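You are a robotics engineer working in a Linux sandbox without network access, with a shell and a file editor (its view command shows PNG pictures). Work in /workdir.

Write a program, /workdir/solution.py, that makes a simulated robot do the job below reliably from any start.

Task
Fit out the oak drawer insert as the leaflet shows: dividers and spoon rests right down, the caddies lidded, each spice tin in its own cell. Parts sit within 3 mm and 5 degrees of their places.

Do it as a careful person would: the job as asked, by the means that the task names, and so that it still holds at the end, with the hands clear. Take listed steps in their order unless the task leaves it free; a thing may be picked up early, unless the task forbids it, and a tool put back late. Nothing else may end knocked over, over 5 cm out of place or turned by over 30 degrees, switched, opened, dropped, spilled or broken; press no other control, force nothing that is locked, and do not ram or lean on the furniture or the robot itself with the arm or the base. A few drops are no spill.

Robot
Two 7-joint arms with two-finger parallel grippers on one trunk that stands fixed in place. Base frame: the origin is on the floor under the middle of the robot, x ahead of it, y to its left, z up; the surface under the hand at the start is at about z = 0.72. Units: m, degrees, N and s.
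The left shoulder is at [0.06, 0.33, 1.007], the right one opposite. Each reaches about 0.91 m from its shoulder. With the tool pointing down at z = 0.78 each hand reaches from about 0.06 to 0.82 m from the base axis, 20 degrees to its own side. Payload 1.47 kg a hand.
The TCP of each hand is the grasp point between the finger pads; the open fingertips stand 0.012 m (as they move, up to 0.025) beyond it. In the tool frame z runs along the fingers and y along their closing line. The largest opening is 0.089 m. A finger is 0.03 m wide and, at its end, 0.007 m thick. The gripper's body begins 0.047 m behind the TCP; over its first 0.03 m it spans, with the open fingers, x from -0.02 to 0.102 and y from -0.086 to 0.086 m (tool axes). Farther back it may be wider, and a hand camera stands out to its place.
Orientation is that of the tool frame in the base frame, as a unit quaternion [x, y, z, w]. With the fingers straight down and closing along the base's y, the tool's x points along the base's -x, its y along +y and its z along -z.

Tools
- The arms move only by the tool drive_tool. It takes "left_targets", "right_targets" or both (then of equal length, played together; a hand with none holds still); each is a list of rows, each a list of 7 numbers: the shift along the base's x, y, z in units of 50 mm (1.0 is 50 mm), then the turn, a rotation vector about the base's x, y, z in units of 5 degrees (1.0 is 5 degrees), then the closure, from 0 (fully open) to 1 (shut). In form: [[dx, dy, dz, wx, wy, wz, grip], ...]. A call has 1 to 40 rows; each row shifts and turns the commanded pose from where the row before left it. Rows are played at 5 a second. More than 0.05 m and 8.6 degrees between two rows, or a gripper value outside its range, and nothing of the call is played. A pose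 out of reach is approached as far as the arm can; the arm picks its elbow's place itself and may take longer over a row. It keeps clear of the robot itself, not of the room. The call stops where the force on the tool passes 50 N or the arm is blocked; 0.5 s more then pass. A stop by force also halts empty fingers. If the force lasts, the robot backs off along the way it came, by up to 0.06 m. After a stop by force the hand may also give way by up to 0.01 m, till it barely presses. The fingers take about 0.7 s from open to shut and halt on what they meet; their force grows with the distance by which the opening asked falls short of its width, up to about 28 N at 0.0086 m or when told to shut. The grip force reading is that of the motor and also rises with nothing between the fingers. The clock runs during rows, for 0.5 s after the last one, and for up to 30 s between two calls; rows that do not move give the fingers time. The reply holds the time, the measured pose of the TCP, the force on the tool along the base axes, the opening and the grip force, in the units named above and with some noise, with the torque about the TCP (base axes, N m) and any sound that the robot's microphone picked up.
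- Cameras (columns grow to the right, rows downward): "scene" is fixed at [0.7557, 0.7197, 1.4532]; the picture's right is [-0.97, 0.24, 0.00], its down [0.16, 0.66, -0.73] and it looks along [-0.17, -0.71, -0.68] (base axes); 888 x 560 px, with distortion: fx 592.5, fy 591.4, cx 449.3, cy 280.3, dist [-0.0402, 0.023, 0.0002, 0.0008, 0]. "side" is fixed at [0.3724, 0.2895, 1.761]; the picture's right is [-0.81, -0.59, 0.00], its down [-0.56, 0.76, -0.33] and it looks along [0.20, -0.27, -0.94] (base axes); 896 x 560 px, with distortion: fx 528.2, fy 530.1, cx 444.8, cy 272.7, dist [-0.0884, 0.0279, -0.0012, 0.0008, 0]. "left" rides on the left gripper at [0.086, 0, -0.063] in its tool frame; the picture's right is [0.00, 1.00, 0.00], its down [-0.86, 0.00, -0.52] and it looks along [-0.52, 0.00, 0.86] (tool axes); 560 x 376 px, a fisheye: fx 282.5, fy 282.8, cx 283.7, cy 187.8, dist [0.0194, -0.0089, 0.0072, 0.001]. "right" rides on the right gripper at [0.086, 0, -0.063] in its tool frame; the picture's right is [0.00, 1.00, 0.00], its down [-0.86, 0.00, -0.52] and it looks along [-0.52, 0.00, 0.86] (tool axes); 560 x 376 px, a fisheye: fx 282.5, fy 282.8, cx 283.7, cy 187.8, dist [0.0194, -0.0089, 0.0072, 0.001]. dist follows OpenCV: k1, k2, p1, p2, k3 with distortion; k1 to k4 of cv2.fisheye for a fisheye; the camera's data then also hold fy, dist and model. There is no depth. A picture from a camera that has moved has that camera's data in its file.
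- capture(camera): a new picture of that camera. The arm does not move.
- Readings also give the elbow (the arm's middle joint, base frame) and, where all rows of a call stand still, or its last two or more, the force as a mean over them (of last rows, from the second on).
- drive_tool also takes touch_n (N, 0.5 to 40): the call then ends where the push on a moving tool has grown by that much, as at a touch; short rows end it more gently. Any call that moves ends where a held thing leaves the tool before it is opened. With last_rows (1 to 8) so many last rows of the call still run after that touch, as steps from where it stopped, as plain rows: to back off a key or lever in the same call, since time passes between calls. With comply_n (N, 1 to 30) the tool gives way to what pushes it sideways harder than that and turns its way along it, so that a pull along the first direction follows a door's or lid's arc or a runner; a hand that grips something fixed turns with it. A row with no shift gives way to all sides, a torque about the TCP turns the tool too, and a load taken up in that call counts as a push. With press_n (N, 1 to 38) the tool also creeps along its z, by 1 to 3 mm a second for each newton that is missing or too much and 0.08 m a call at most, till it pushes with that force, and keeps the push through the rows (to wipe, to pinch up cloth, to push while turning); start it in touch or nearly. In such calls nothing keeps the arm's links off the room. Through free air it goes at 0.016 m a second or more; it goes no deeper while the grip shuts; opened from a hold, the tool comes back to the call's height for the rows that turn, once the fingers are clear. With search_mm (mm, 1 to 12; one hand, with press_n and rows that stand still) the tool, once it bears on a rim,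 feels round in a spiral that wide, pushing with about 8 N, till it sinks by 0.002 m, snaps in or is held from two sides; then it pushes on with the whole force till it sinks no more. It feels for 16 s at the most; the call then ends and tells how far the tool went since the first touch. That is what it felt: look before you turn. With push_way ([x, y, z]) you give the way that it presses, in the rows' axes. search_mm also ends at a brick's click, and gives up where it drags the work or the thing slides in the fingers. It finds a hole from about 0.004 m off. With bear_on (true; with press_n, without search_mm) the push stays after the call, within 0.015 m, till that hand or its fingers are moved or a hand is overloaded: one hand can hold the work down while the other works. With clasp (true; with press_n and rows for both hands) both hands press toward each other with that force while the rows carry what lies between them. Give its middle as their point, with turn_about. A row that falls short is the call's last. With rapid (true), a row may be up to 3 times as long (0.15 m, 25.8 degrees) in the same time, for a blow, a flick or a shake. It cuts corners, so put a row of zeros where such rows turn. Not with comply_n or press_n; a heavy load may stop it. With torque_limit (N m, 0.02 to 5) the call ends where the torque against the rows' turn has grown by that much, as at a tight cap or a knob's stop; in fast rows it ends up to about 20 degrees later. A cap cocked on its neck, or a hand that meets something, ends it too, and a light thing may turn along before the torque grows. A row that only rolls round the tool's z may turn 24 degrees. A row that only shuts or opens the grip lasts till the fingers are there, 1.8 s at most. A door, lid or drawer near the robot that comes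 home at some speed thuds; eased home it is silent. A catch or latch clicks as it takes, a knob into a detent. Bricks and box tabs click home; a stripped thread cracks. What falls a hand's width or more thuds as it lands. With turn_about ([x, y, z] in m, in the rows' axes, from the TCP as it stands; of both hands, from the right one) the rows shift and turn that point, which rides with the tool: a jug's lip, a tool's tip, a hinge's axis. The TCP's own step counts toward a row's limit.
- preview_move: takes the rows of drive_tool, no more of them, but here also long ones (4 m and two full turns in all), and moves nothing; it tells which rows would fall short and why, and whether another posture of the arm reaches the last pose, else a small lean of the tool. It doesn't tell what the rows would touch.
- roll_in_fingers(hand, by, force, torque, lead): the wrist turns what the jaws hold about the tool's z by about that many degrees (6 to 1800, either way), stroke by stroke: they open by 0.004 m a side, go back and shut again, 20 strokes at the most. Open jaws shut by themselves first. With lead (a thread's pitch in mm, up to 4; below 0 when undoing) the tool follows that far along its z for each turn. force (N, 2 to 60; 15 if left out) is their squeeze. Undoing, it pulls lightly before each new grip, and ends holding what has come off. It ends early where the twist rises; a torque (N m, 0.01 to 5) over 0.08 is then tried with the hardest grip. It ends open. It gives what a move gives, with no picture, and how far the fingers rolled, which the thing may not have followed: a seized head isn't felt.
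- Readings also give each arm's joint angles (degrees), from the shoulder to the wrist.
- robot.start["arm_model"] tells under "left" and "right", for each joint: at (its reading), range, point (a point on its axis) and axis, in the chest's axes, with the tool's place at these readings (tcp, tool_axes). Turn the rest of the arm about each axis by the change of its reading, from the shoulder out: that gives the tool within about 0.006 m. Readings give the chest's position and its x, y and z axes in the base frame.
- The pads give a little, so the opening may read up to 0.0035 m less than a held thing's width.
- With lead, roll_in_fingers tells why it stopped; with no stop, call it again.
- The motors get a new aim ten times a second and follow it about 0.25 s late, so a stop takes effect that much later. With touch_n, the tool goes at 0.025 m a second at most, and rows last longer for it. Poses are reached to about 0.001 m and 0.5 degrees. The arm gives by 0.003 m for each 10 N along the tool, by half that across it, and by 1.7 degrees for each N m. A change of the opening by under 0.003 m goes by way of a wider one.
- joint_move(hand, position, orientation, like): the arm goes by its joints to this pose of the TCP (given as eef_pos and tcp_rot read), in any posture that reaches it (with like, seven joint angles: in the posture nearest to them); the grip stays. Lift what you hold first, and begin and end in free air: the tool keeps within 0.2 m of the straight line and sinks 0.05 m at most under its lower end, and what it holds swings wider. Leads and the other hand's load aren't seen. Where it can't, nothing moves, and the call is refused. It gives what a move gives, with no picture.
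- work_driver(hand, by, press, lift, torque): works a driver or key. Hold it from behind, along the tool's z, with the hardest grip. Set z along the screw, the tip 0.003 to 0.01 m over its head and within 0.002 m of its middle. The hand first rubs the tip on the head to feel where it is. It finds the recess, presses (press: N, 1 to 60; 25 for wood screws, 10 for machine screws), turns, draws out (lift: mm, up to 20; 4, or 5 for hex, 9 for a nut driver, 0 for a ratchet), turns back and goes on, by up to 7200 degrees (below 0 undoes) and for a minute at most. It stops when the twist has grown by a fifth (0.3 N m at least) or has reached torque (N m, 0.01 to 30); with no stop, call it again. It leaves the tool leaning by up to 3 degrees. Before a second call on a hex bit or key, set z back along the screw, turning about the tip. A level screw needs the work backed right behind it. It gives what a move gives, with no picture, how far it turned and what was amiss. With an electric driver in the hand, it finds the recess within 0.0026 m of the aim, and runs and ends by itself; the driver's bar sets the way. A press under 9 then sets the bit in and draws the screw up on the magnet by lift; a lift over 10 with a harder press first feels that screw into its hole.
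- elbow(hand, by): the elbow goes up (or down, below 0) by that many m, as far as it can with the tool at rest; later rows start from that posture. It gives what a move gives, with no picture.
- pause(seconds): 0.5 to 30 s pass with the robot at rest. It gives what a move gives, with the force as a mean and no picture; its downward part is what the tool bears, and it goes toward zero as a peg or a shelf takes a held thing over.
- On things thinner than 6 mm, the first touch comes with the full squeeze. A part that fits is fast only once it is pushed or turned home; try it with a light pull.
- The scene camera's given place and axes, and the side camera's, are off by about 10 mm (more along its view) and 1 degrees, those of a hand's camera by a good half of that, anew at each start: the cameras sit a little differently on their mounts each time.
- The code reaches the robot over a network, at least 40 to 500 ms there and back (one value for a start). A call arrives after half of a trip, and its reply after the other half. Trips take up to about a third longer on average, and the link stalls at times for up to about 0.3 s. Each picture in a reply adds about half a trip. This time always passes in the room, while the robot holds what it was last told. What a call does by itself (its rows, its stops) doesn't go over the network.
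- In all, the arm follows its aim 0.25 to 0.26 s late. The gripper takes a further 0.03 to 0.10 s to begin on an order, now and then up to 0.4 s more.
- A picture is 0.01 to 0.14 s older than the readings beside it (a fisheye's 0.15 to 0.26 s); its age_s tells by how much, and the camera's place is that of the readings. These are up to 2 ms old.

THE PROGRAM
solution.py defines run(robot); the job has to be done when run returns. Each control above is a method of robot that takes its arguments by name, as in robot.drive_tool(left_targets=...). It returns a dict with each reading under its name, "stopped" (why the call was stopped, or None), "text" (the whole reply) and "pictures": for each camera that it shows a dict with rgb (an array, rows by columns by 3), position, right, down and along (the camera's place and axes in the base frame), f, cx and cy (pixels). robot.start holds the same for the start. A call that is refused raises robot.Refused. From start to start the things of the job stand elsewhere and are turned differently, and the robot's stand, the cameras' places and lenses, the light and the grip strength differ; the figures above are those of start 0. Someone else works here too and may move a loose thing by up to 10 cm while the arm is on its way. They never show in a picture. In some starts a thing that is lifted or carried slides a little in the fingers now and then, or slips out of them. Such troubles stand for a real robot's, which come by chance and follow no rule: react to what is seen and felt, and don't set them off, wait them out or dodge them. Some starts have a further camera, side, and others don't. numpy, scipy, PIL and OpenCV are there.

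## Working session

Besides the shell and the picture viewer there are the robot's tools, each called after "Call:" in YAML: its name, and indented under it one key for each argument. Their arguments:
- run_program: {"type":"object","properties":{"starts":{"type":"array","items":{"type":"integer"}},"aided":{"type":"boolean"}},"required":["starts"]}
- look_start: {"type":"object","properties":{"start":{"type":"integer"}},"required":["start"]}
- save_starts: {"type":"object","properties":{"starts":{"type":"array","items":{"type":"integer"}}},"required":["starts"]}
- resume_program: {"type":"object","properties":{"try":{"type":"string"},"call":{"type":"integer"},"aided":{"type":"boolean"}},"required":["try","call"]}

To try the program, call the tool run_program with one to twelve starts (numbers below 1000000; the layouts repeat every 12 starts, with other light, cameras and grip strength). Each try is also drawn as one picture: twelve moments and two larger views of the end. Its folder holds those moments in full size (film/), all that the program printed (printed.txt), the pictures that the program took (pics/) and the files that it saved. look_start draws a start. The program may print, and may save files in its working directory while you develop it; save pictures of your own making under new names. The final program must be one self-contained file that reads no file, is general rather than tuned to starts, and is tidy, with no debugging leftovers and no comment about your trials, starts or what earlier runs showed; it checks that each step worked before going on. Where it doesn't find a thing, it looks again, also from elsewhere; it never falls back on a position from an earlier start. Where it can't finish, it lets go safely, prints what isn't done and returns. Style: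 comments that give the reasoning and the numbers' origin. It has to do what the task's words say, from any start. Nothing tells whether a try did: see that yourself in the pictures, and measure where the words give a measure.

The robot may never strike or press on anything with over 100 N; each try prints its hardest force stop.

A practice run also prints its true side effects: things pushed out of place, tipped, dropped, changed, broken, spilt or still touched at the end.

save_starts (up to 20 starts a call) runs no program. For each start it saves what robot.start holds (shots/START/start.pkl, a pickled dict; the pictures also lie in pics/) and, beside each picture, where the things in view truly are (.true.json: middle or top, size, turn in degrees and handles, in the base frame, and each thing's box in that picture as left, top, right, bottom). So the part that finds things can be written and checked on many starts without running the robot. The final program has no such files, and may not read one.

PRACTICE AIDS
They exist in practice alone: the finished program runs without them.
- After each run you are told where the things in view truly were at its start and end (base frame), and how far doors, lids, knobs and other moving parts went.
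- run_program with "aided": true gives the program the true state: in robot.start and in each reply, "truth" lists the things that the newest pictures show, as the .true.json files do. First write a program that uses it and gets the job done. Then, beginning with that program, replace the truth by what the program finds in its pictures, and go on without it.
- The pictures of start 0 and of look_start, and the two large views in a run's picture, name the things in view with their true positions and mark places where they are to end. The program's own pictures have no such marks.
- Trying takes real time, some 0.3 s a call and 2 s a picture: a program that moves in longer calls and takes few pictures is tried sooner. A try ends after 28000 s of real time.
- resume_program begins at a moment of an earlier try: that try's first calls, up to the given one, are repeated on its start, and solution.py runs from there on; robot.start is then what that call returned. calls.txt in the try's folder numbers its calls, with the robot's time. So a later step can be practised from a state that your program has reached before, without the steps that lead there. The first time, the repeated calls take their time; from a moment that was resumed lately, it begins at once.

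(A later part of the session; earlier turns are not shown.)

```bash
cd /workdir; cat src/70_job.py
```

```text
# ================================================================ the job

SAFE = 120              # mm over the table at which an empty hand travels: the lids' knobs end at 90
SQUEEZE = 10            # the grip is at its hardest when asked for 8.6 mm less than the width
IN_PLACE = (2.3, 4)     # mm and degrees: the 3 and 5 asked for, less what the pictures may be off by
TRIES = 12              # for each place


class Job:
    """The work itself. Each action checks its outcome and raises Mishap if that isn't as it should be."""

    def __init__(self, robot):
        self.arms, self.bench = Arms(robot), Bench()
        self.planner = Planner(self.bench, self.arms.hands)
        self.load = None
        self.doubted = []                                   # things to be found anew once the hands are free
        self.tries = collections.Counter()
        self.searched = collections.defaultdict(list)       # part: the spots where it was sought in vain

    # ------------------------------------------------------------ getting about

    def lifted(self, tool, height, way=UP):
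        """A tool's pose drawn back along a way, if need be, till all of the hand is that high over the table."""
        lowest = apply(tool, hand_shape(WIDEST / 2).points)[:, 2].min() - self.bench.table
        return pose(way / way[2] * max(0, height - lowest)) @ tool

    def rise(self, hands):
        """Take empty hands straight up to where they can travel."""
        if any(self.lifted(hand.at, SAFE - 10)[2, 3] > hand.at[2, 3] for hand in hands):
            self.arms.move({hand: self.lifted(hand.at, SAFE) for hand in hands}, 25)
        for hand in hands:
            self.arms.raise_elbow(hand)

    def home(self, hand):
        """Where a hand waits: on its own side, out of the other's way and well above the table."""
        return pose((400, 400 * hand.side, self.bench.table + 250), attitude(0))

    def park(self, hand):
        if not hand.parked:
            self.rise([hand])
            hand.closure = 0.0
            self.arms.move({hand: self.home(hand)})
            self.arms.unwind(hand, self.home(hand))
            hand.parked = True

    def travel(self, targets):
        """Take empty hands up, across and down, with the other one out of the way."""
        for hand in self.arms.hands:
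            if hand not in targets:
                self.park(hand)
        self.rise(targets)
        over = {hand: self.lifted(tool, SAFE) for hand, tool in targets.items()}
        self.arms.go(over)
        if any(over[hand][2, 3] > tool[2, 3] + 1 for hand, tool in targets.items()):
            self.arms.go(targets, 25)

    def view_from(self, hand, tool):
        hand.closure = 0.0
        self.travel({hand: tool})
        return self.arms.look(hand)

    def views_from(self, stations):
        """Views from some pairs of a hand and a tool pose, but for those that the arm doesn't get to."""
        views = []
        for station in stations:
            self.attempt(lambda: views.append(self.view_from(*station)))
        if not views:
            raise Mishap("the arms can't get a view")
        return views

    def views_about(self, spot, first=45):
        """Views of a spot from straight above and from four sides, as far as the arms get there."""
        spot = np.array([*np.clip(spot[:2], *BENCH), self.bench.table + 35])
        directions = [turn(0, 0, yaw) @ turn(0, 33, 0) @ UP for yaw in range(first, first + 360, 90)] + [UP]
        stations = [self.planner.view(spot, direction, self.bench.table + SAFE) for direction in directions]
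        return self.views_from(sorted(filter(None, stations), key=lambda s: (s[0].parked, s[0].side, s[0].twist(s[1]))))

    # ------------------------------------------------------------ finding things

    def survey(self, back):
        """Pictures of the whole bench, each hand over its own half, from that much farther back and up.
        The camera looks 31 degrees back toward the fingers, so a tool tilted outward by nearly that
        looks straight down."""
        stations = [(420, 330, 210, 0, -20), (580, 390, 190, 0, -25), (720, 350, 190, 0, -30), (720, 180, 190, 0, -30),
                    (690, 30, 190, -10, -30), (560, 190, 190, 0, -25), (540, 20, 210, 0, -25), (450, 120, 170, 0, -10)]
        return self.views_from((hand, pose((x - back, y * hand.side, self.bench.table + z + back),
                                           attitude(0, tilt_x * hand.side, tilt_y)))
                               for hand in self.arms.hands for x, y, z, tilt_x, tilt_y in stations)

    def views_round_insert(self, middle):
        """Near views of the insert with the hands turned and tilted every way, for calibrate()."""
        stations = [(0, 150, 150, -100, -20, 0), (20, 70, 140, -125, 0, 0), (-20, 140, 130, 0, 0, -10),
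                    (0, 120, 150, 90, 0, 0), (0, 190, 140, 100, 20, 0)]
        return self.views_from((hand, pose(middle + (x, y * hand.side, z),
                                           attitude(yaw * hand.side, tilt_x * hand.side, tilt_y)))
                               for hand in self.arms.hands[::-1] for x, y, z, yaw, tilt_x, tilt_y in stations)

    def take_stock(self, back):
        """Find the insert, calibrate the cameras on it, and find the parts."""
        bench = self.bench
        for hand in self.arms.hands:
            hand.mount_error = np.eye(4)
            self.rise([hand])
            # The wrist may swing wide as it unwinds: this is done well away from the wall.
            self.arms.unwind(hand, pose((0, -100 * hand.side, 0)) @ self.home(hand))
        views = self.survey(back)
        insert = Thing(INSERT.shape, proposals(INSERT, [np.eye(3)], bench.table, 0, views, BENCH, [])[0])
        views += self.views_round_insert(insert.at[:3, 3])
        calibrate(insert, views, [], self.arms.hands)
        # Its outline is the same either way round; the grooves and the channel aren't.
        reverse = Thing(INSERT.shape, insert.at @ pose(rotation=turn(0, 0, 180)))
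        insert = max(insert, reverse, key=lambda way: support(way, views, [])[0])
        if calibrate(insert, views, [], self.arms.hands) < SEEN:
            raise Mishap("the insert isn't to be seen")
        bench.insert.at, bench.table = insert.at, insert.at[2, 3]
        log("insert", show(insert.at), [delta(h.mount_error, np.eye(4)) for h in self.arms.hands])  #D
        # A small part's edges may fit a bit of a large one, so the large ones go first. What is
        # found no longer misleads, which gives a second round a better chance.
        for part in 2 * sorted(bench.parts, key=lambda p: -p.shape.size.prod()):
            if part.at is None:
                bench.find(part, views)
        bench.note_layout()

    def confirm(self, thing, views):
        """Refine a thing's pose in new views; if they don't bear it out, it has to be found anew."""
        if not self.bench.confirm(thing, views):
            self.doubted.append(thing)
            raise Mishap(f"the {thing.name} isn't where it was")

    def search(self):
        """Look for each thing that has gone astray: about where it last was, then ever farther off."""
        def stations(part):
            grid = spots((330, 550, 760), (-430, -220, 0, 200, 390), self.bench.table)
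            last = grid[0] if part.last is None else apply(part.last, part.shape.middle)
            return [last, last] + sorted(grid, key=lambda spot: np.linalg.norm(spot - last))

        while True:
            wanted = [(part, spot) for part in self.bench.missing()
                      for spot in stations(part)[len(self.searched[part]):]]
            if not wanted:
                return
            part, spot = wanted[0]
            self.searched[part].append(spot)
            log("search", part.name, spot.round())  #D
            self.bench.take_in(part, self.views_about(spot, 45 * len(self.searched[part])), spot)
            if part.at is not None:
                del self.searched[part]

    # ------------------------------------------------------------ handling a part

    def pick(self, part, planner):
        """Plan, look at the part once more from just above it, and take hold of it; returns the plan."""
        arms, bench = self.arms, self.bench
        for _ in range(3):
            plan, believed = planner(), part.corners
            if plan is None:
                return None
            log("plan", part.name, round(plan.cost, 1), plan.width, {h.name: (h.angles(part.at @ t).round(), t[:3, 3].round()) for h, t in plan.holds.items()})  #D
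            # The fingers come in as steeply as the pads' planes allow.
            closing = part.at[:3, :3] @ next(iter(plan.holds.values()))[:3, 1]
            way, top = unit(UP - closing * closing[2]), part.corners[:, 2].max() - bench.table
            for hand in plan.holds:
                hand.closure = 0.0 if plan.width < 10 else float(max(0, 1 - (plan.width + 40) / WIDEST))
            around = max(top, 60, bench.top_under(part.corners, 70, part) - bench.table)
            self.travel({hand: self.lifted(part.at @ plan.lean @ hold, around + 12, way)
                         for hand, hold in plan.holds.items()})
            self.confirm(part, [arms.look(hand) for hand in plan.holds])
            if np.abs(part.corners - believed).max() < 4:       # else it has been moved: the grip is chosen anew
                break
        hands, tools = list(plan.holds), {hand: part.at @ plan.lean @ hold for hand, hold in plan.holds.items()}
        part.failed += tools.values()           # till it has worked
        arms.open_to(hands, self.planner.opening(tools.values(), plan.width, part))
        over = {hand: self.lifted(tool, top + 3, way) for hand, tool in tools.items()}
        for targets, within in ((over, (1.2, 1.2, 2, 1, 1, 1)), (tools, (1, 1, 0.8, 1, 1, 1))):
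            if arms.move(targets, 4, touch_n=5):
                raise Mishap(f"the fingers met something by the {part.name}")
            arms.settle(targets, within)
        self.load = self.close_on(part, plan, tools)
        del part.failed[-len(hands):]
        return plan

    def close_on(self, part, plan, tools):
        """Shut the fingers, which were to be at these tool poses; returns the load."""
        holds = {}
        for hand, tool in tools.items():
            # The pads centre the part and square it up; only errors within their plane remain.
            error = inverse(tool) @ hand.at
            holds[hand] = plan.holds[hand] @ pose(error[:3, 3] * [1, 0, 1], turn(0, turn_vector(error[:3, :3])[1], 0))
        self.arms.open_to(tools, plan.width - SQUEEZE)
        if not all(hand.holds(plan.width) for hand in tools):
            self.arms.open_to(tools, max(plan.width, *(hand.opening for hand in tools)) + 2 * GAP)
            raise Mishap(f"the fingers didn't get the {part.name}")
        return Load(self.arms, part, holds, plan.width)

    def transport(self, place):
        """Lift the load and carry it to above a place, 15 mm clear of all that stands in between
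        and of any part that may stand there unnoticed (62 mm)."""
        load, part = self.load, self.load.part
        swept = np.vstack(np.linspace(part.corners, apply(place, part.shape.corners), 30))
        height = max(self.bench.top_under(swept, 20, part), self.bench.table + 62) + 15
        load.carry(load.above(part.at, height), 12)
        inject(self, load.above(place, height))  #D
        load.carry(load.above(place, height))

    def let_go(self):
        """Open enough to be free, and fully once well above the part."""
        load, self.load = self.load, None
        width = max(load.width, *(round(hand.opening) for hand in load.holds))
        self.arms.open_to(load.holds, self.planner.opening((hand.at for hand in load.holds), width, load.part))
        self.arms.move({hand: self.lifted(hand.at, SAFE - 10) for hand in load.holds}, 10)
        self.arms.open_to(load.holds, WIDEST)

    def set_down(self, rotations):
        """Put the load down on a free place, in the first of these rotations that the arms can manage."""
        load, part = self.load, self.load.part
        for rotation in rotations:
            costs = [(sum(self.planner.cost(hand, (at @ hold)[None], load.width, TIGHT, part)[0]
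                          for hand, hold in load.holds.items()) + abs(at[1, 3]) / 100, at)
                     for at in self.planner.free_places(part, rotation)]
            cost, place = min(costs, key=lambda option: option[0], default=(np.inf, None))
            if np.isfinite(cost):
                break
        else:
            raise Mishap(f"there is no room to put the {part.name} down")
        self.transport(place)
        if not load.move(raised(place, 12), 5, touch_n=4):
            load.settle(raised(place, 12), (2, 2, 3, 0.7, 0.7, 2))
        load.move(raised(place, -10), 1.5, touch_n=4)
        level = angle(part.at[:3, 2], place[:3, 2]) <= 3
        self.bench.put(part, pose((*part.at[:2, 3], place[2, 3]), place[:3, :3]) if level else place)
        self.let_go()

    def free_hands(self):
        """Put down whatever is held. Failing that, sink till it rests on something and let go there."""
        if self.load is None:
            return
        load = self.load
        self.doubted.append(load.part)          # whatever went wrong may have shifted it in the fingers
        try:
            if load.secure():
                return self.set_down([load.taken_from[:3, :3], load.part.at[:3, :3]])
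        except Mishap as mishap:
            print(mishap)
        if any(hand.squeeze > 3 and hand.opening > 3 for hand in load.holds):
            sink = min(hand.at[2, 3] for hand in load.holds) - self.bench.table - 25
            self.arms.move({hand: raised(hand.at, -sink) for hand in load.holds}, 2.5, touch_n=4)
        load.follow()
        self.let_go()

    def stand_up(self, part, rotation):
        """Stand a part that can't be fitted from where it lies upright on a free place."""
        plan = self.pick(part, lambda: self.planner.upright(part, rotation))
        if plan is None:
            return False
        if plan.relay:
            # Long parts are brought clear of the kit before they are turned.
            self.load.carry(self.load.above(part.at, self.bench.table + SAFE), 12)
            shift = apply(plan.place, part.shape.middle) - part.middle
            self.load.carry(self.load.above(pose(shift) @ part.at, self.bench.table + SAFE))
            self.load.carry(plan.place)
            self.take_over(part, plan.relay)
            rotation = plan.relay.place[:3, :3]
        else:
            rotation = plan.place[:3, :3]
        self.set_down([rotation])
        return True

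    def come_beside(self, part, tools):
        """Bring shut fingers down to poses next to a part."""
        part.failed += tools.values()
        for hand in tools:
            hand.closure = 1.0
        self.travel({hand: self.lifted(tool, SAFE - 20) for hand, tool in tools.items()})
< truncated lines 276-310 >
... returns False if that can't be done."""
        arms, plan = self.arms, self.planner.clasp(part)
        if plan is None:
            return False
        tools, shift = plan
        log("clasp", part.name, [(h.angles(t).round(), t[:3, 3].round()) for h, t in tools.items()], shift.round())  #D
        self.come_beside(part, tools)
        inward = {hand: unit((part.middle - tool[:3, 3]) * (1, 1, 0)) for hand, tool in tools.items()}
        if not arms.move({hand: pose((RUN_UP + 6) * inward[hand]) @ tools[hand] for hand in tools}, 1.5, touch_n=4):
            raise Mishap(f"the fingers didn't get the {part.name}")
        # The hands press only within a call, so 40 rows do it all: press, up, across, down to 3 mm over the table.
        swept = np.vstack(np.linspace(part.corners, part.corners + shift, 30))
        up = (self.bench.top_under(swept, 30, part) + 25 - part.corners[:, 2].min()) * UP
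        legs = ((3, 0 * UP), (8, up), (20, shift * (1, 1, 0)), (9, (shift[2] + 3) * UP - up))
        rows = [np.r_[leg / count, 0, 0, 0] for count, leg in legs for _ in range(count)]
        arms.play({hand: rows for hand in tools}, press_n=10, clasp=True)
        self.bench.lose(part, pose(np.mean([hand.at - tool for hand, tool in tools.items()], 0)[:3, 3]) @ part.at)
        arms.move({hand: pose(-12 * inward[hand]) @ hand.at for hand in tools}, 3)
        return True

    def take_over(self, part, plan):
        """Pass the load to the other hand, which comes in along its fingers, the last 60 mm by touch."""
        arms, (giver,), ((taker, hold),) = self.arms, self.load.holds, plan.holds.items()
        tool, width = part.at @ hold, self.load.width
        log("take over", taker.name, taker.angles(tool).round(), plan.width, hold[:3, 3].round())  #D
        arms.open_to([taker], plan.width + 2 * GAP)
        try:
            arms.go({taker: tool @ pose(-130 * UP)})
            arms.go({taker: tool @ pose(-60 * UP)}, 20)
            arms.settle({taker: tool @ pose(-60 * UP)}, (1, 1, 1, 1, 1, 1))
            if arms.move({taker: tool}, 4, touch_n=4):
                raise Mishap(f"the fingers met something by the {part.name}")
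            arms.settle({taker: tool}, (0.8, 0.8, 0.8, 1, 1, 1))
            self.load = self.close_on(part, plan, {taker: tool})
            self.load.taken_from = plan.place
            arms.open_to([giver], width + 2 * GAP)
        finally:
            spare = arms.other(*self.load.holds)
            arms.move({spare: spare.at @ pose(-110 * UP)}, 10)
            self.park(spare)

    # ------------------------------------------------------------ fitting a part

    def filler(self, number):
        """The part that is fitted in a place of the leaflet, or None."""
        return next((part for part in self.bench.parts if part.place == number), None)

    def target(self, number):
        """Where a place of the leaflet is now."""
        return self.bench.insert.at @ LEAFLET[number].seat

    def way_in(self, number):
        """Where a part goes down into a place: a lid has to follow its caddy, which has 1.5 mm of play."""
        seat = LEAFLET[number].seat
        if LEAFLET[number].kind is LID:
            caddies = [part.seat for part in self.bench.parts if part.kind is CADDY]
            caddy = min(caddies, key=lambda other: np.linalg.norm((other - seat)[:2, 3]))
            seat = pose((*caddy[:2, 3], seat[2, 3]), turn(0, 0, wrapped(bearing(caddy[:3, 0]), 90)))
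        return self.bench.insert.at @ seat

    def accept(self, part, number):
        """Count a part as fitted if it is in that place."""
        mismatch = part.kind.mismatch(part.at, self.target(number))
        log("accept", part.name, np.round(mismatch, 2), (inverse(self.target(number)) @ part.at)[:3, 3].round(1))  #D
        if np.less(mismatch, IN_PLACE).all():
            part.place, part.seat = number, inverse(self.bench.insert.at) @ part.at
        return part.place == number

    def witness(self, part, holder):
        """A view of a held board's face, which its own hand's camera sees only edge on."""
        hand = self.arms.other(holder)
        out = unit(part.at[:3, 1] * [1, 1, 0] * np.sign(part.at[1, 1]) * hand.side)
        tool = pose(part.middle + 130 * out + 160 * UP, attitude(bearing(out), *20 * np.cross(UP, out)[:2]))
        self.arms.go({hand: tool})
        view = self.arms.look(hand)
        self.arms.go({hand: pose(80 * out) @ tool})
        # The two cameras differ by up to 1 mm: move this view so that it agrees on the insert.
        seen = Thing(INSERT.shape, self.bench.insert.at)
        if fit(seen, [view], self.bench.scene(self.bench.insert), (1, 1, 0.5, 0.01, 0.01, 0.2)) > SEEN:
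            view.given = self.bench.insert.at @ inverse(seen.at) @ view.given
        return view

    def look_in_hand(self, doubtful):
        """See where the insert is, and whether the part has slid in the fingers. The pick is more exact
        than this picture, so a slide within its error is believed only when there is doubt."""
        load, part, bench = self.load, self.load.part, self.bench
        views = [self.arms.look(hand) for hand in load.holds]
        load.follow()
        self.confirm(bench.insert, views)
        if part.kind is LONG:
            return
        (hand,), fits = load.holds, []
        # The error, at the part's corners, is greater for the hand's own camera, which sees it end on.
        view, error = (self.witness(part, hand), 1.8) if part.kind in (CROSS, REST) else (views[0], 2.8)
        scene = bench.scene(part) + [Thing(hand_shape(load.width), hand.at)] * (view.hand is not hand)
        # It may have sunk by nearly as much as the fingers reached down over it.
        for sink in np.arange(0, max(1, part.corners[:, 2].max() - hand.at[2, 3] + fingertip(load.width) - 4), 9):
            seen = Thing(part.shape, raised(part.at, -sink), held=True)
            fits.append((fit(seen, [view], scene, (3, 1, 3, 0.1, 3, 3 if part.kind is LID else 0.1),
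                             (6, 0, 6, 0, 7, 0), hand.at[:3, :3]) - 0.04 * (sink > 0), seen))
        score, seen = max(fits, key=lambda found: found[0])
        closing = hand.at[:3, 1]        # along this line the pads say more than the picture
        seen.at = pose(closing * (closing @ (part.middle - seen.middle))) @ seen.at
        slide = np.linalg.norm(seen.corners - part.corners, axis=1).max()
        log("hand fit", round(score, 2), round(slide, 1), (np.reshape(delta(seen.at, part.at), (2, 3)) @ hand.at[:3, :3]).round(1).ravel())  #D
        if score > 0.7 * SEEN and (slide > error or doubtful):
            load.holds[hand] = inverse(seen.at) @ hand.at
            load.follow()

    def lower(self, place, depth):
        """Put the load down into a place that is depth deep; returns whether it is well in.
        A push of 5 N is felt for sure, and doesn't yet turn a part in a shallow grip."""
        load, part = self.load, self.load.part
        if load.move(raised(place, depth + 3), 3, touch_n=5):
            return False
        # The tightest places leave 0.5 mm a side; 0.25 degrees is 0.45 mm at a cross divider's end.
        load.settle(raised(place, depth + 3), (0.5, 0.5, 1.5, 0.6, 0.6, 0.25 if part.kind in (LONG, CROSS) else 0.6))
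        # Friction in a groove may pass for the floor: it is pushed harder for as long as that takes it deeper.
        short = depth
        for force in (5, 7, 10, 10):
            before = short
            load.move(raised(place, -4), 1.5, touch_n=force)
            short = (part.corners - apply(place, part.shape.corners))[:, 2].max()
            log("lowered", round(short, 2), delta(part.at, place), [h.force for h in load.holds])  #D
            if short < 1.5 or (force > 5 and before - short < 1):
                break
        return short < max(2.5, 0.25 * depth)

    def fit_part(self, part, number):
        """Take a part to a place; returns False if no grip suits both ends."""
        bench, arms = self.bench, self.arms
        plan = self.pick(part, lambda: self.planner.into(part, self.target(number)))
        if plan is None:
            return False
        turned = inverse(self.target(number)) @ plan.place          # by one of its symmetries
        depth = PLUG if part.kind is LID else RIM - LEAFLET[number].seat[2, 3]
        self.transport(raised(plan.place, depth + 15))
        # A part catches on the rim from about 2 mm off. After two such tries it is tried to each side;
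        # a divider, which the pads set exactly across, only along its length.
        shifts = (spots((-1.2, 1.2, -2.4, 2.4, -3.6, 3.6)) if part.kind in (LONG, CROSS)
                  else spots((-1.3, 1.3), (-1.3, 1.3)))
        for attempt, shift in enumerate(np.r_[np.zeros((2, 3)), shifts]):
            self.look_in_hand(attempt > 0)
            place = self.way_in(number) @ turned
            if self.lower(place @ pose(shift), depth):
                break
            self.load.carry(raised(place, depth + 18), 8)
        else:
            self.doubted.append(bench.insert)
            raise Mishap(f"the {part.name} doesn't go down")
        place, hands = self.target(number) @ turned, list(self.load.holds)
        # The way down wanders by up to 1.6 mm, and little guides a tin (3.5 mm of play) or a caddy:
        # they are slid to the middle of their cells. A lid takes its caddy along.
        if part.kind in (CADDY, LID, *TINS.values()):
            self.load.settle(raised(place, (part.at - place)[2, 3]), (0.4, 0.4, 1.5, 0.8, 0.8, 1))
        self.let_go()
        bench.put(part, place)
        views = [arms.look(hand) for hand in hands]
        if not (self.measure(part, views) and self.accept(part, number)):
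            raise Mishap(f"the {part.name} isn't seen in its place")
        return True

    def measure(self, part, views):
        """Fit a part that should be in the insert; returns whether it shows. One view can't tell
        height and lean from place, so those are left free only where there are views all round."""
        seen, swing = Thing(part.shape, part.at), 80 / part.shape.size.max()
        doubt = (1.5, 1.5, 1.5, 1, swing, swing) if len(views) > 2 else (1.5, 1.5, 0.01, 0.01, 0.01, swing)
        score = fit(seen, views, self.bench.scene(part), doubt, axes=part.at[:3, :3])
        log("measure", part.name, round(score, 2), delta(seen.at, part.at))  #D
        self.bench.put(part, seen.at if score > 0.7 * SEEN else None)
        return part.at is not None

    def fill(self, number):
        """Get one place filled, or one step nearer to that."""
        bench, kind = self.bench, LEAFLET[number].kind
        loose = [p for p in bench.parts if p.kind is kind and p.place is None and p.at is not None]
        if bench.insert.at is None or not loose:
            raise Mishap(f"the {'insert' if bench.insert.at is None else kind.name} isn't to be found")
        # One that has fallen may lie in the way of the others; else the nearest is the easiest.
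        part = min(loose, key=lambda p: (p.last is None, np.linalg.norm(p.middle[:2] - (300, 0))))
        log("==== step", number, part.name)  #D
        if self.accept(part, number):
            return
        # Where neither a grip nor a push will do, a loose part next to it is taken out of the way.
        distances = {p: part.beside(apply(p.at, p.shape.points)).min() for p in bench.parts
                     if p is not part and p.place is None and p.at is not None}
        for chosen in [part] + sorted((p for p in distances if distances[p] < 45), key=distances.get):
            try:
                if chosen.kind is kind:
                    moved = self.fit_part(chosen, number) or self.stand_up(chosen, self.target(number)[:3, :3])
                else:
                    moved = self.stand_up(chosen, turn(0, 0, bearing(chosen.at[:3, 0])))
                if moved or chosen is part and (self.clasp(part) or self.shove(part) or self.drag(part)):
                    return
            except (Mishap, self.arms.robot.Refused):
                self.doubted.append(chosen)
                raise
        self.doubted.append(part)       # it may lie otherwise than was thought
        raise Mishap(f"no grip suits the {part.name}")

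    def inspect(self, step):
        """Look at a finished step from all round, and again at the lids and tins next to it,
        which the fingers may have shifted."""
        bench = self.bench
        middle = np.mean([self.target(n)[:3, 3] for n, place in enumerate(LEAFLET) if place.step == step], 0)
        log("==== inspect", step)  #D
        views = self.views_about(middle)
        self.confirm(bench.insert, views)
        for part in bench.parts:
            number = part.place
            if number is not None and (LEAFLET[number].step == step or step >= 7 and LEAFLET[number].step >= 6):
                part.checked = self.measure(part, views) and self.accept(part, number)

    def undone(self):
        """The places that aren't yet filled and inspected."""
        return [n for n in range(len(LEAFLET)) if not (self.filler(n) and self.filler(n).checked)]

    def advance(self):
        """Work on the earliest step that isn't done; returns False when there is nothing more to try."""
        undone = self.undone()
        due = [n for n in undone if LEAFLET[n].step == LEAFLET[undone[0]].step]
        empty = [n for n in due if not self.filler(n)]
        # After three tries at one place the step's others come first, which may clear the way.
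        number = min(empty or due, key=lambda n: self.tries[n] // 3, default=None)
        if number is None or self.tries[number] >= TRIES:
            return False
        self.tries[number] += 1
        self.free_hands()
        while self.doubted:
            self.bench.lose(self.doubted.pop())
        self.search()
        if empty:
            self.fill(number)
        else:
            self.inspect(LEAFLET[number].step)
        return True

    def attempt(self, action):
        """Do something that may go wrong; returns its result, or True after a mishap."""
        try:
            return action()
        except (Mishap, self.arms.robot.Refused) as mishap:
            print("Mishap:", mishap)
            log("MISHAP", mishap)  #D
            return True

    def run(self):
        """Do the job as far as it can be done, clear the hands, and tell what is left."""
        for back in (0, 25, 50):
            if self.bench.insert.at is None:
                self.attempt(functools.partial(self.take_stock, back))
        going = self.bench.insert.at is not None
        while going:
            going = self.attempt(self.advance)
        self.attempt(self.free_hands)
        for hand in self.arms.hands:
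            self.attempt(functools.partial(self.park, hand))
        left = [LEAFLET[n].kind.name for n in self.undone()]
        print("Not done: " + ", ".join(left) if left else "All parts are in their places.")


def run(robot):
    Job(robot).run()
```

```bash
cd /workdir; sed -n 270,315p src/70_job.py; echo ------; cat dev/ik1.py; echo ------; cat dev/ik2.py; echo ------; cat dev/ik3.py; echo -----; cat dev/t6.py; echo ----; cat dev/m6.py; cat dev/sub.py
```

```text
    def come_beside(self, part, tools):
        """Bring shut fingers down to poses next to a part."""
        part.failed += tools.values()
        for hand in tools:
            hand.closure = 1.0
        self.travel({hand: self.lifted(tool, SAFE - 20) for hand, tool in tools.items()})
        if self.arms.move({hand: raised(tool, 3) for hand, tool in tools.items()}, 4, touch_n=4):
            raise Mishap(f"the fingers met something by the {part.name}")
        self.arms.settle(tools, (1, 1, 0.8, 1, 1, 1))

    def shove(self, part):
        """Push a part that no grip suits out into the open; returns False if no push helps."""
        push = self.planner.shove(part)
        if push is None:
            return False
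        hand, tool, shift = push
        log("shove", part.name, hand.name, hand.angles(tool).round(), tool[:3, 3].round(), shift.round())  #D
        self.come_beside(part, {hand: tool})
        # No part weighs over 1.5 N: a push of 4 N means that it has jammed.
        self.arms.move({hand: pose(shift) @ tool}, 5, touch_n=4)
        self.arms.move({hand: pose(-3 * unit(shift)) @ hand.at})
        self.bench.lose(part, pose((hand.at - tool)[:3, 3] * (1, 1, 0)) @ part.at)
        return True

    def drag(self, part):
        """Press on a part's top and draw it out of a corner; returns False if that doesn't help."""
        pull = self.planner.drag(part)
        if pull is None:
            return False
        hand, tool, shift = pull
        log("drag", part.name, hand.name, hand.angles(tool).round(), tool[:3, 3].round(), shift.round())  #D
        self.come_beside(part, {hand: tool})
        if self.arms.move({hand: raised(tool, -12)}, 1.5, touch_n=3):
            # The fingers cling to wood better than wood does, once they press far harder than it weighs.
            self.arms.move({hand: pose(shift) @ hand.at}, 2, press_n=6)
        self.bench.lose(part, pose((hand.at - tool)[:3, 3] * (1, 1, 0)) @ part.at)
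        return True

    def clasp(self, part):
        """Lift a long divider that no grip suits by its ends, between both hands, and lay it down
        in the open; returns False if that can't be done."""
        arms, plan = self.arms, self.planner.clasp(part)
        if plan is None:
            return False
        tools, shift = plan
        log("clasp", part.name, [(h.angles(t).round(), t[:3, 3].round()) for h, t in tools.items()], shift.round())  #D
------
from lib import *
np.set_printoptions(suppress=True,precision=1,linewidth=200)
S=pickle.load(open('/workdir/shots/0/start.pkl','rb'))
class Model:
    def __init__(s,name):
        m=S['arm_model'][name]; s.at=np.array(m['at']); s.p=1000*np.array(m['point'])+(0,0,1007); s.a=unit(np.array(m['axis'])); s.range=np.array(m['range'])
        s.T=pose(1000*np.array(m['tcp'])+(0,0,1007),Rotation.from_matrix(np.array(m['tool_axes']).T).as_matrix())
    def fk(s,q):
        T=np.eye(4); P=[];A=[]
        for p,a,d in zip(s.p,s.a,q-s.at):
            P.append(apply(T,p)); A.append(T[:3,:3]@a)
            R=turn(*(a*d)); T=T@pose(p-R@p,R)
        T=T@s.T; P=np.array(P);A=np.array(A)
        J=np.vstack([np.radians(np.cross(A,T[:3,3]-P)).T,A.T])
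        return T,J,P
    def go(s,q,tool,n=3,W=np.ones(7),pull=0,rest=None):
        for _ in range(n):
            T,J,P=s.fk(q); e=difference(tool,T); Jw=J*W
            dq=W*(Jw.T@np.linalg.solve(Jw@Jw.T+1e-3*np.eye(6),e))
            if pull:
                N=np.eye(7)-np.linalg.pinv(J)@J; dq+=pull*N@(rest-q)
            q=q+dq*min(1,10/np.abs(dq).max()) if np.abs(dq).max()>0 else q
        return q
def path(h,a,b,step=10):
    A,B=[np.r_[t[:3,3],h.angles(t)] for t in (a,b)]
    n=int(max(2,np.linalg.norm((B-A)[:3])/step,np.abs(B-A)[3:].sum()/2))
    return [pose(p[:3],attitude(*p[3:])) for p in np.linspace(A,B,n+1)]
if __name__=='__main__':
    M=Model('right'); h=Hand('right',-1)
    home=pose((400,-400,970),attitude(0))
    q=M.go(np.array([-h.side*bearing(h.arm(home)),-10,0,125,0,55,h.side*h.twist(home)]),home,40); print(q,M.fk(q)[2][3])
    for pull in (0,0.003,0.01):
      for seq in ([((362.7,-193.7,867),(62,40,-21)),((363.3,-194,819),(62,40,-21)),((365.3,-197,812),(62,40,-21)),((364.6,-197,866),(62,40,-21))],):
        qq=q.copy(); cur=home
        for p,a in seq:
            t=pose(p,attitude(*a))
            for x in path(h,cur,t): qq=M.go(qq,x,3,pull=pull,rest=np.zeros(7)+M.range.mean(1))
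            cur=t; print(pull,p,qq,M.fk(qq)[2][3],np.linalg.norm(h.arm(t)).round())
------
from ik1 import *
def rot(a,d):
    d=np.radians(d); K=np.array([[0,-a[2],a[1]],[a[2],0,-a[0]],[-a[1],a[0],0]]); return np.eye(3)+np.sin(d)*K+(1-np.cos(d))*K@K
def fk(s,q):
    R=np.eye(3); t=np.zeros(3); P=np.empty((7,3));A=np.empty((7,3))
    for i,(p,a,d) in enumerate(zip(s.p,s.a,q-s.at)):
        P[i]=R@p+t; A[i]=R@a; r=rot(a,d); t=t+R@(p-r@p); R=R@r
    T=np.eye(4); T[:3,:3]=R; T[:3,3]=t; T=T@s.T
    return T,np.vstack([np.radians(np.cross(A,T[:3,3]-P)).T,A.T]),P
Model.fk=fk
M=Model('right'); h=Hand('right',-1)
home=pose((400,-400,970),attitude(0))
q0=M.go(np.array([-11,-10,0,125,0,55,-11.]),home,40)
def lifted(tool,H): return pose(UP*max(0,H-(apply(tool,hand_shape(WIDEST/2).points)[:,2].min()-720)))@tool
def sim(seq,q=q0,cur=home):
    worst=0; near=1e9; err=0
    for t in seq:
        for x in path(h,cur,t,14):
            q=M.go(q,x,2); T,J,P=M.fk(q); worst=max(worst,-P[3,1]); near=min(near,np.linalg.norm(h.arm(x)))
        cur=t; err=max(err,np.linalg.norm(difference(t,T)[:3]))
    return worst,near,err,q
if __name__=='__main__':
    rng=np.random.default_rng(int(sys.argv[1])); out=[]; t0=time.time()
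    while time.time()-t0<240:
        p=(rng.uniform(260,600) if rng.uniform()<.8 else rng.uniform(600,850),rng.uniform(-560,150),720+rng.uniform(25,100)); tl=rng.uniform(0,52)*turn(0,0,rng.uniform(0,360))[:2,0]
        t=pose(p,attitude(rng.uniform(-180,180),*tl))
        if not np.isfinite(h.strain(t)) or h.strain(t)>14 or h.arm(t)[1]-330<-540: continue
        w,near,err,q=sim([lifted(t,120),t,lifted(t,120)])
        out.append([w,near,err,*h.arm(t),*h.angles(t),h.twist(t),h.strain(t),*p])
    pickle.dump(np.array(out),open(f'ik2_{sys.argv[1]}.pkl','wb'))
------
import pickle,numpy as np
np.set_printoptions(suppress=True,precision=0,linewidth=200)
A=np.vstack([pickle.load(open(f'ik2_{i}.pkl','rb')) for i in (0,1)]); print(len(A))
for lo,hi in zip((150,220,230,240,250,260,280,300,350,400,500),(220,230,240,250,260,280,300,350,400,500,800)):
    m=(A[:,1]>=lo)&(A[:,1]<hi)
    if m.any(): print(lo,hi,m.sum(),np.percentile(A[m,0],[50,90,99,100]),(A[m,0]>490).sum(), 'err',A[m,2].max().round(1))
print('worst near err | arm | yaw tx ty | twist strain | p')
B=A[(A[:,1]>245)]; print(B[np.argsort(-B[:,0])[:30]])
-----
from lib import *
for n in map(int,sys.argv[1:]):
    j=truejob(n); b=j.bench; out=[]
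    for i,(step,kind,seat) in enumerate(LEAFLET):
        part=min([p for p in b.parts if p.kind is kind and p.place is None],key=lambda p: np.linalg.norm(p.middle[:2] - (300, 0)))
        t0=time.time(); pl=j.planner.into(part,j.target(i)); dt=time.time()-t0
        if pl is None: out.append(kind.name[:4]+' NONE'); part.at=j.target(i)
        else:
            h=list(pl.holds)[-1]; t=part.at@pl.holds[h]
            out.append('%s %s%.0f w%.0f t%.0f z%.0f%s %.0fs'%(kind.name[:2],h.name[0],pl.cost,pl.width,angle(t[:3,2],-UP),kind.shape.high[2]-apply(pl.holds[h],[0,0,fingertip(pl.width)])[2],' x%.0f'%np.hypot(*apply(pl.holds[h],[0,0,fingertip(pl.width)-8])[:2]) if kind is not LONG and np.hypot(*apply(pl.holds[h],[0,0,fingertip(pl.width)-8])[:2])>1 else '',dt)); part.at=pl.place
        j.accept(part,i)
    print(n,'|'.join(out).replace(' 0s',''),flush=True)
----
from drop import *
def where(part): return '(%.0f %.0f %.0f) tilt %.0f'%(*part.middle,angle(part.at[:3,2],UP))
def recover(j,part,i):
    b,P=j.bench,j.planner; out=[where(part)]
    if part.middle[2]<700: return 'FELL',out
    for k in range(7):
        if j.accept(part,i) or P.into(part,j.target(i)): return 'ok',out
        dist={p: part.beside(apply(p.at,p.shape.points)).min() for p in b.parts if p is not part and p.place is None}
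        for ch in [part]+sorted((p for p in dist if dist[p]<45),key=dist.get):
            if ch is not part and ch.kind is part.kind and P.into(ch,j.target(i)):
                nxt=[n for n in range(i+1,15) if LEAFLET[n].kind is part.kind]
                if nxt: ch.at=j.target(i); j.accept(ch,i); i=nxt[0]; out.append('twin'); break
            p=P.upright(ch,j.target(i)[:3,:3] if ch.kind is part.kind else turn(0,0,bearing(ch.at[:3,0])))
            if p: ch.at=(p.relay or p).place; out.append(('' if ch is part else ch.name+' ')+('over' if p.relay else 'alone')+'%.0f'%p.cost); break
            if ch is part:
                c=P.clasp(part)
                if c: part.at=pose(c[1])@part.at; simulate(b,part,None,None,1.0); out.append('clasp'); break
                sh=P.shove(part)
                if sh:
                    h,tool,shift=sh; part.failed.append(tool); simulate(b,part,None,(tool,shift),1.0); out.append('shove%s->%s'%(shift[:2].round().astype(int).tolist(),where(part))); break
        else: return 'STUCK',out
    return 'LOOP',out
if __name__=='__main__':
    for seed in (range(int(sys.argv[1]),int(sys.argv[2])) if len(sys.argv)==3 else map(int,sys.argv[1].split(','))):
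        i=2+seed//12%13; t0=time.time(); j,part,i,share=case(seed,i); r,out=recover(j,part,i)
        print(seed,r,i,part.name,'%.2f'%share,*out,'%.0fs'%(time.time()-t0),flush=True)
def sub(f,a,b):
    f='/workdir/src/'+{'g':'10_geometry','k':'20_kit','v':'30_vision','a':'40_arms','b':'50_bench','p':'60_plans','j':'70_job','d':'90_debug','h':'00_head'}[f]+'.py'
    s=open(f).read(); assert s.count(a)==1,(f,s.count(a),a); open(f,'w').write(s.replace(a,b))
```

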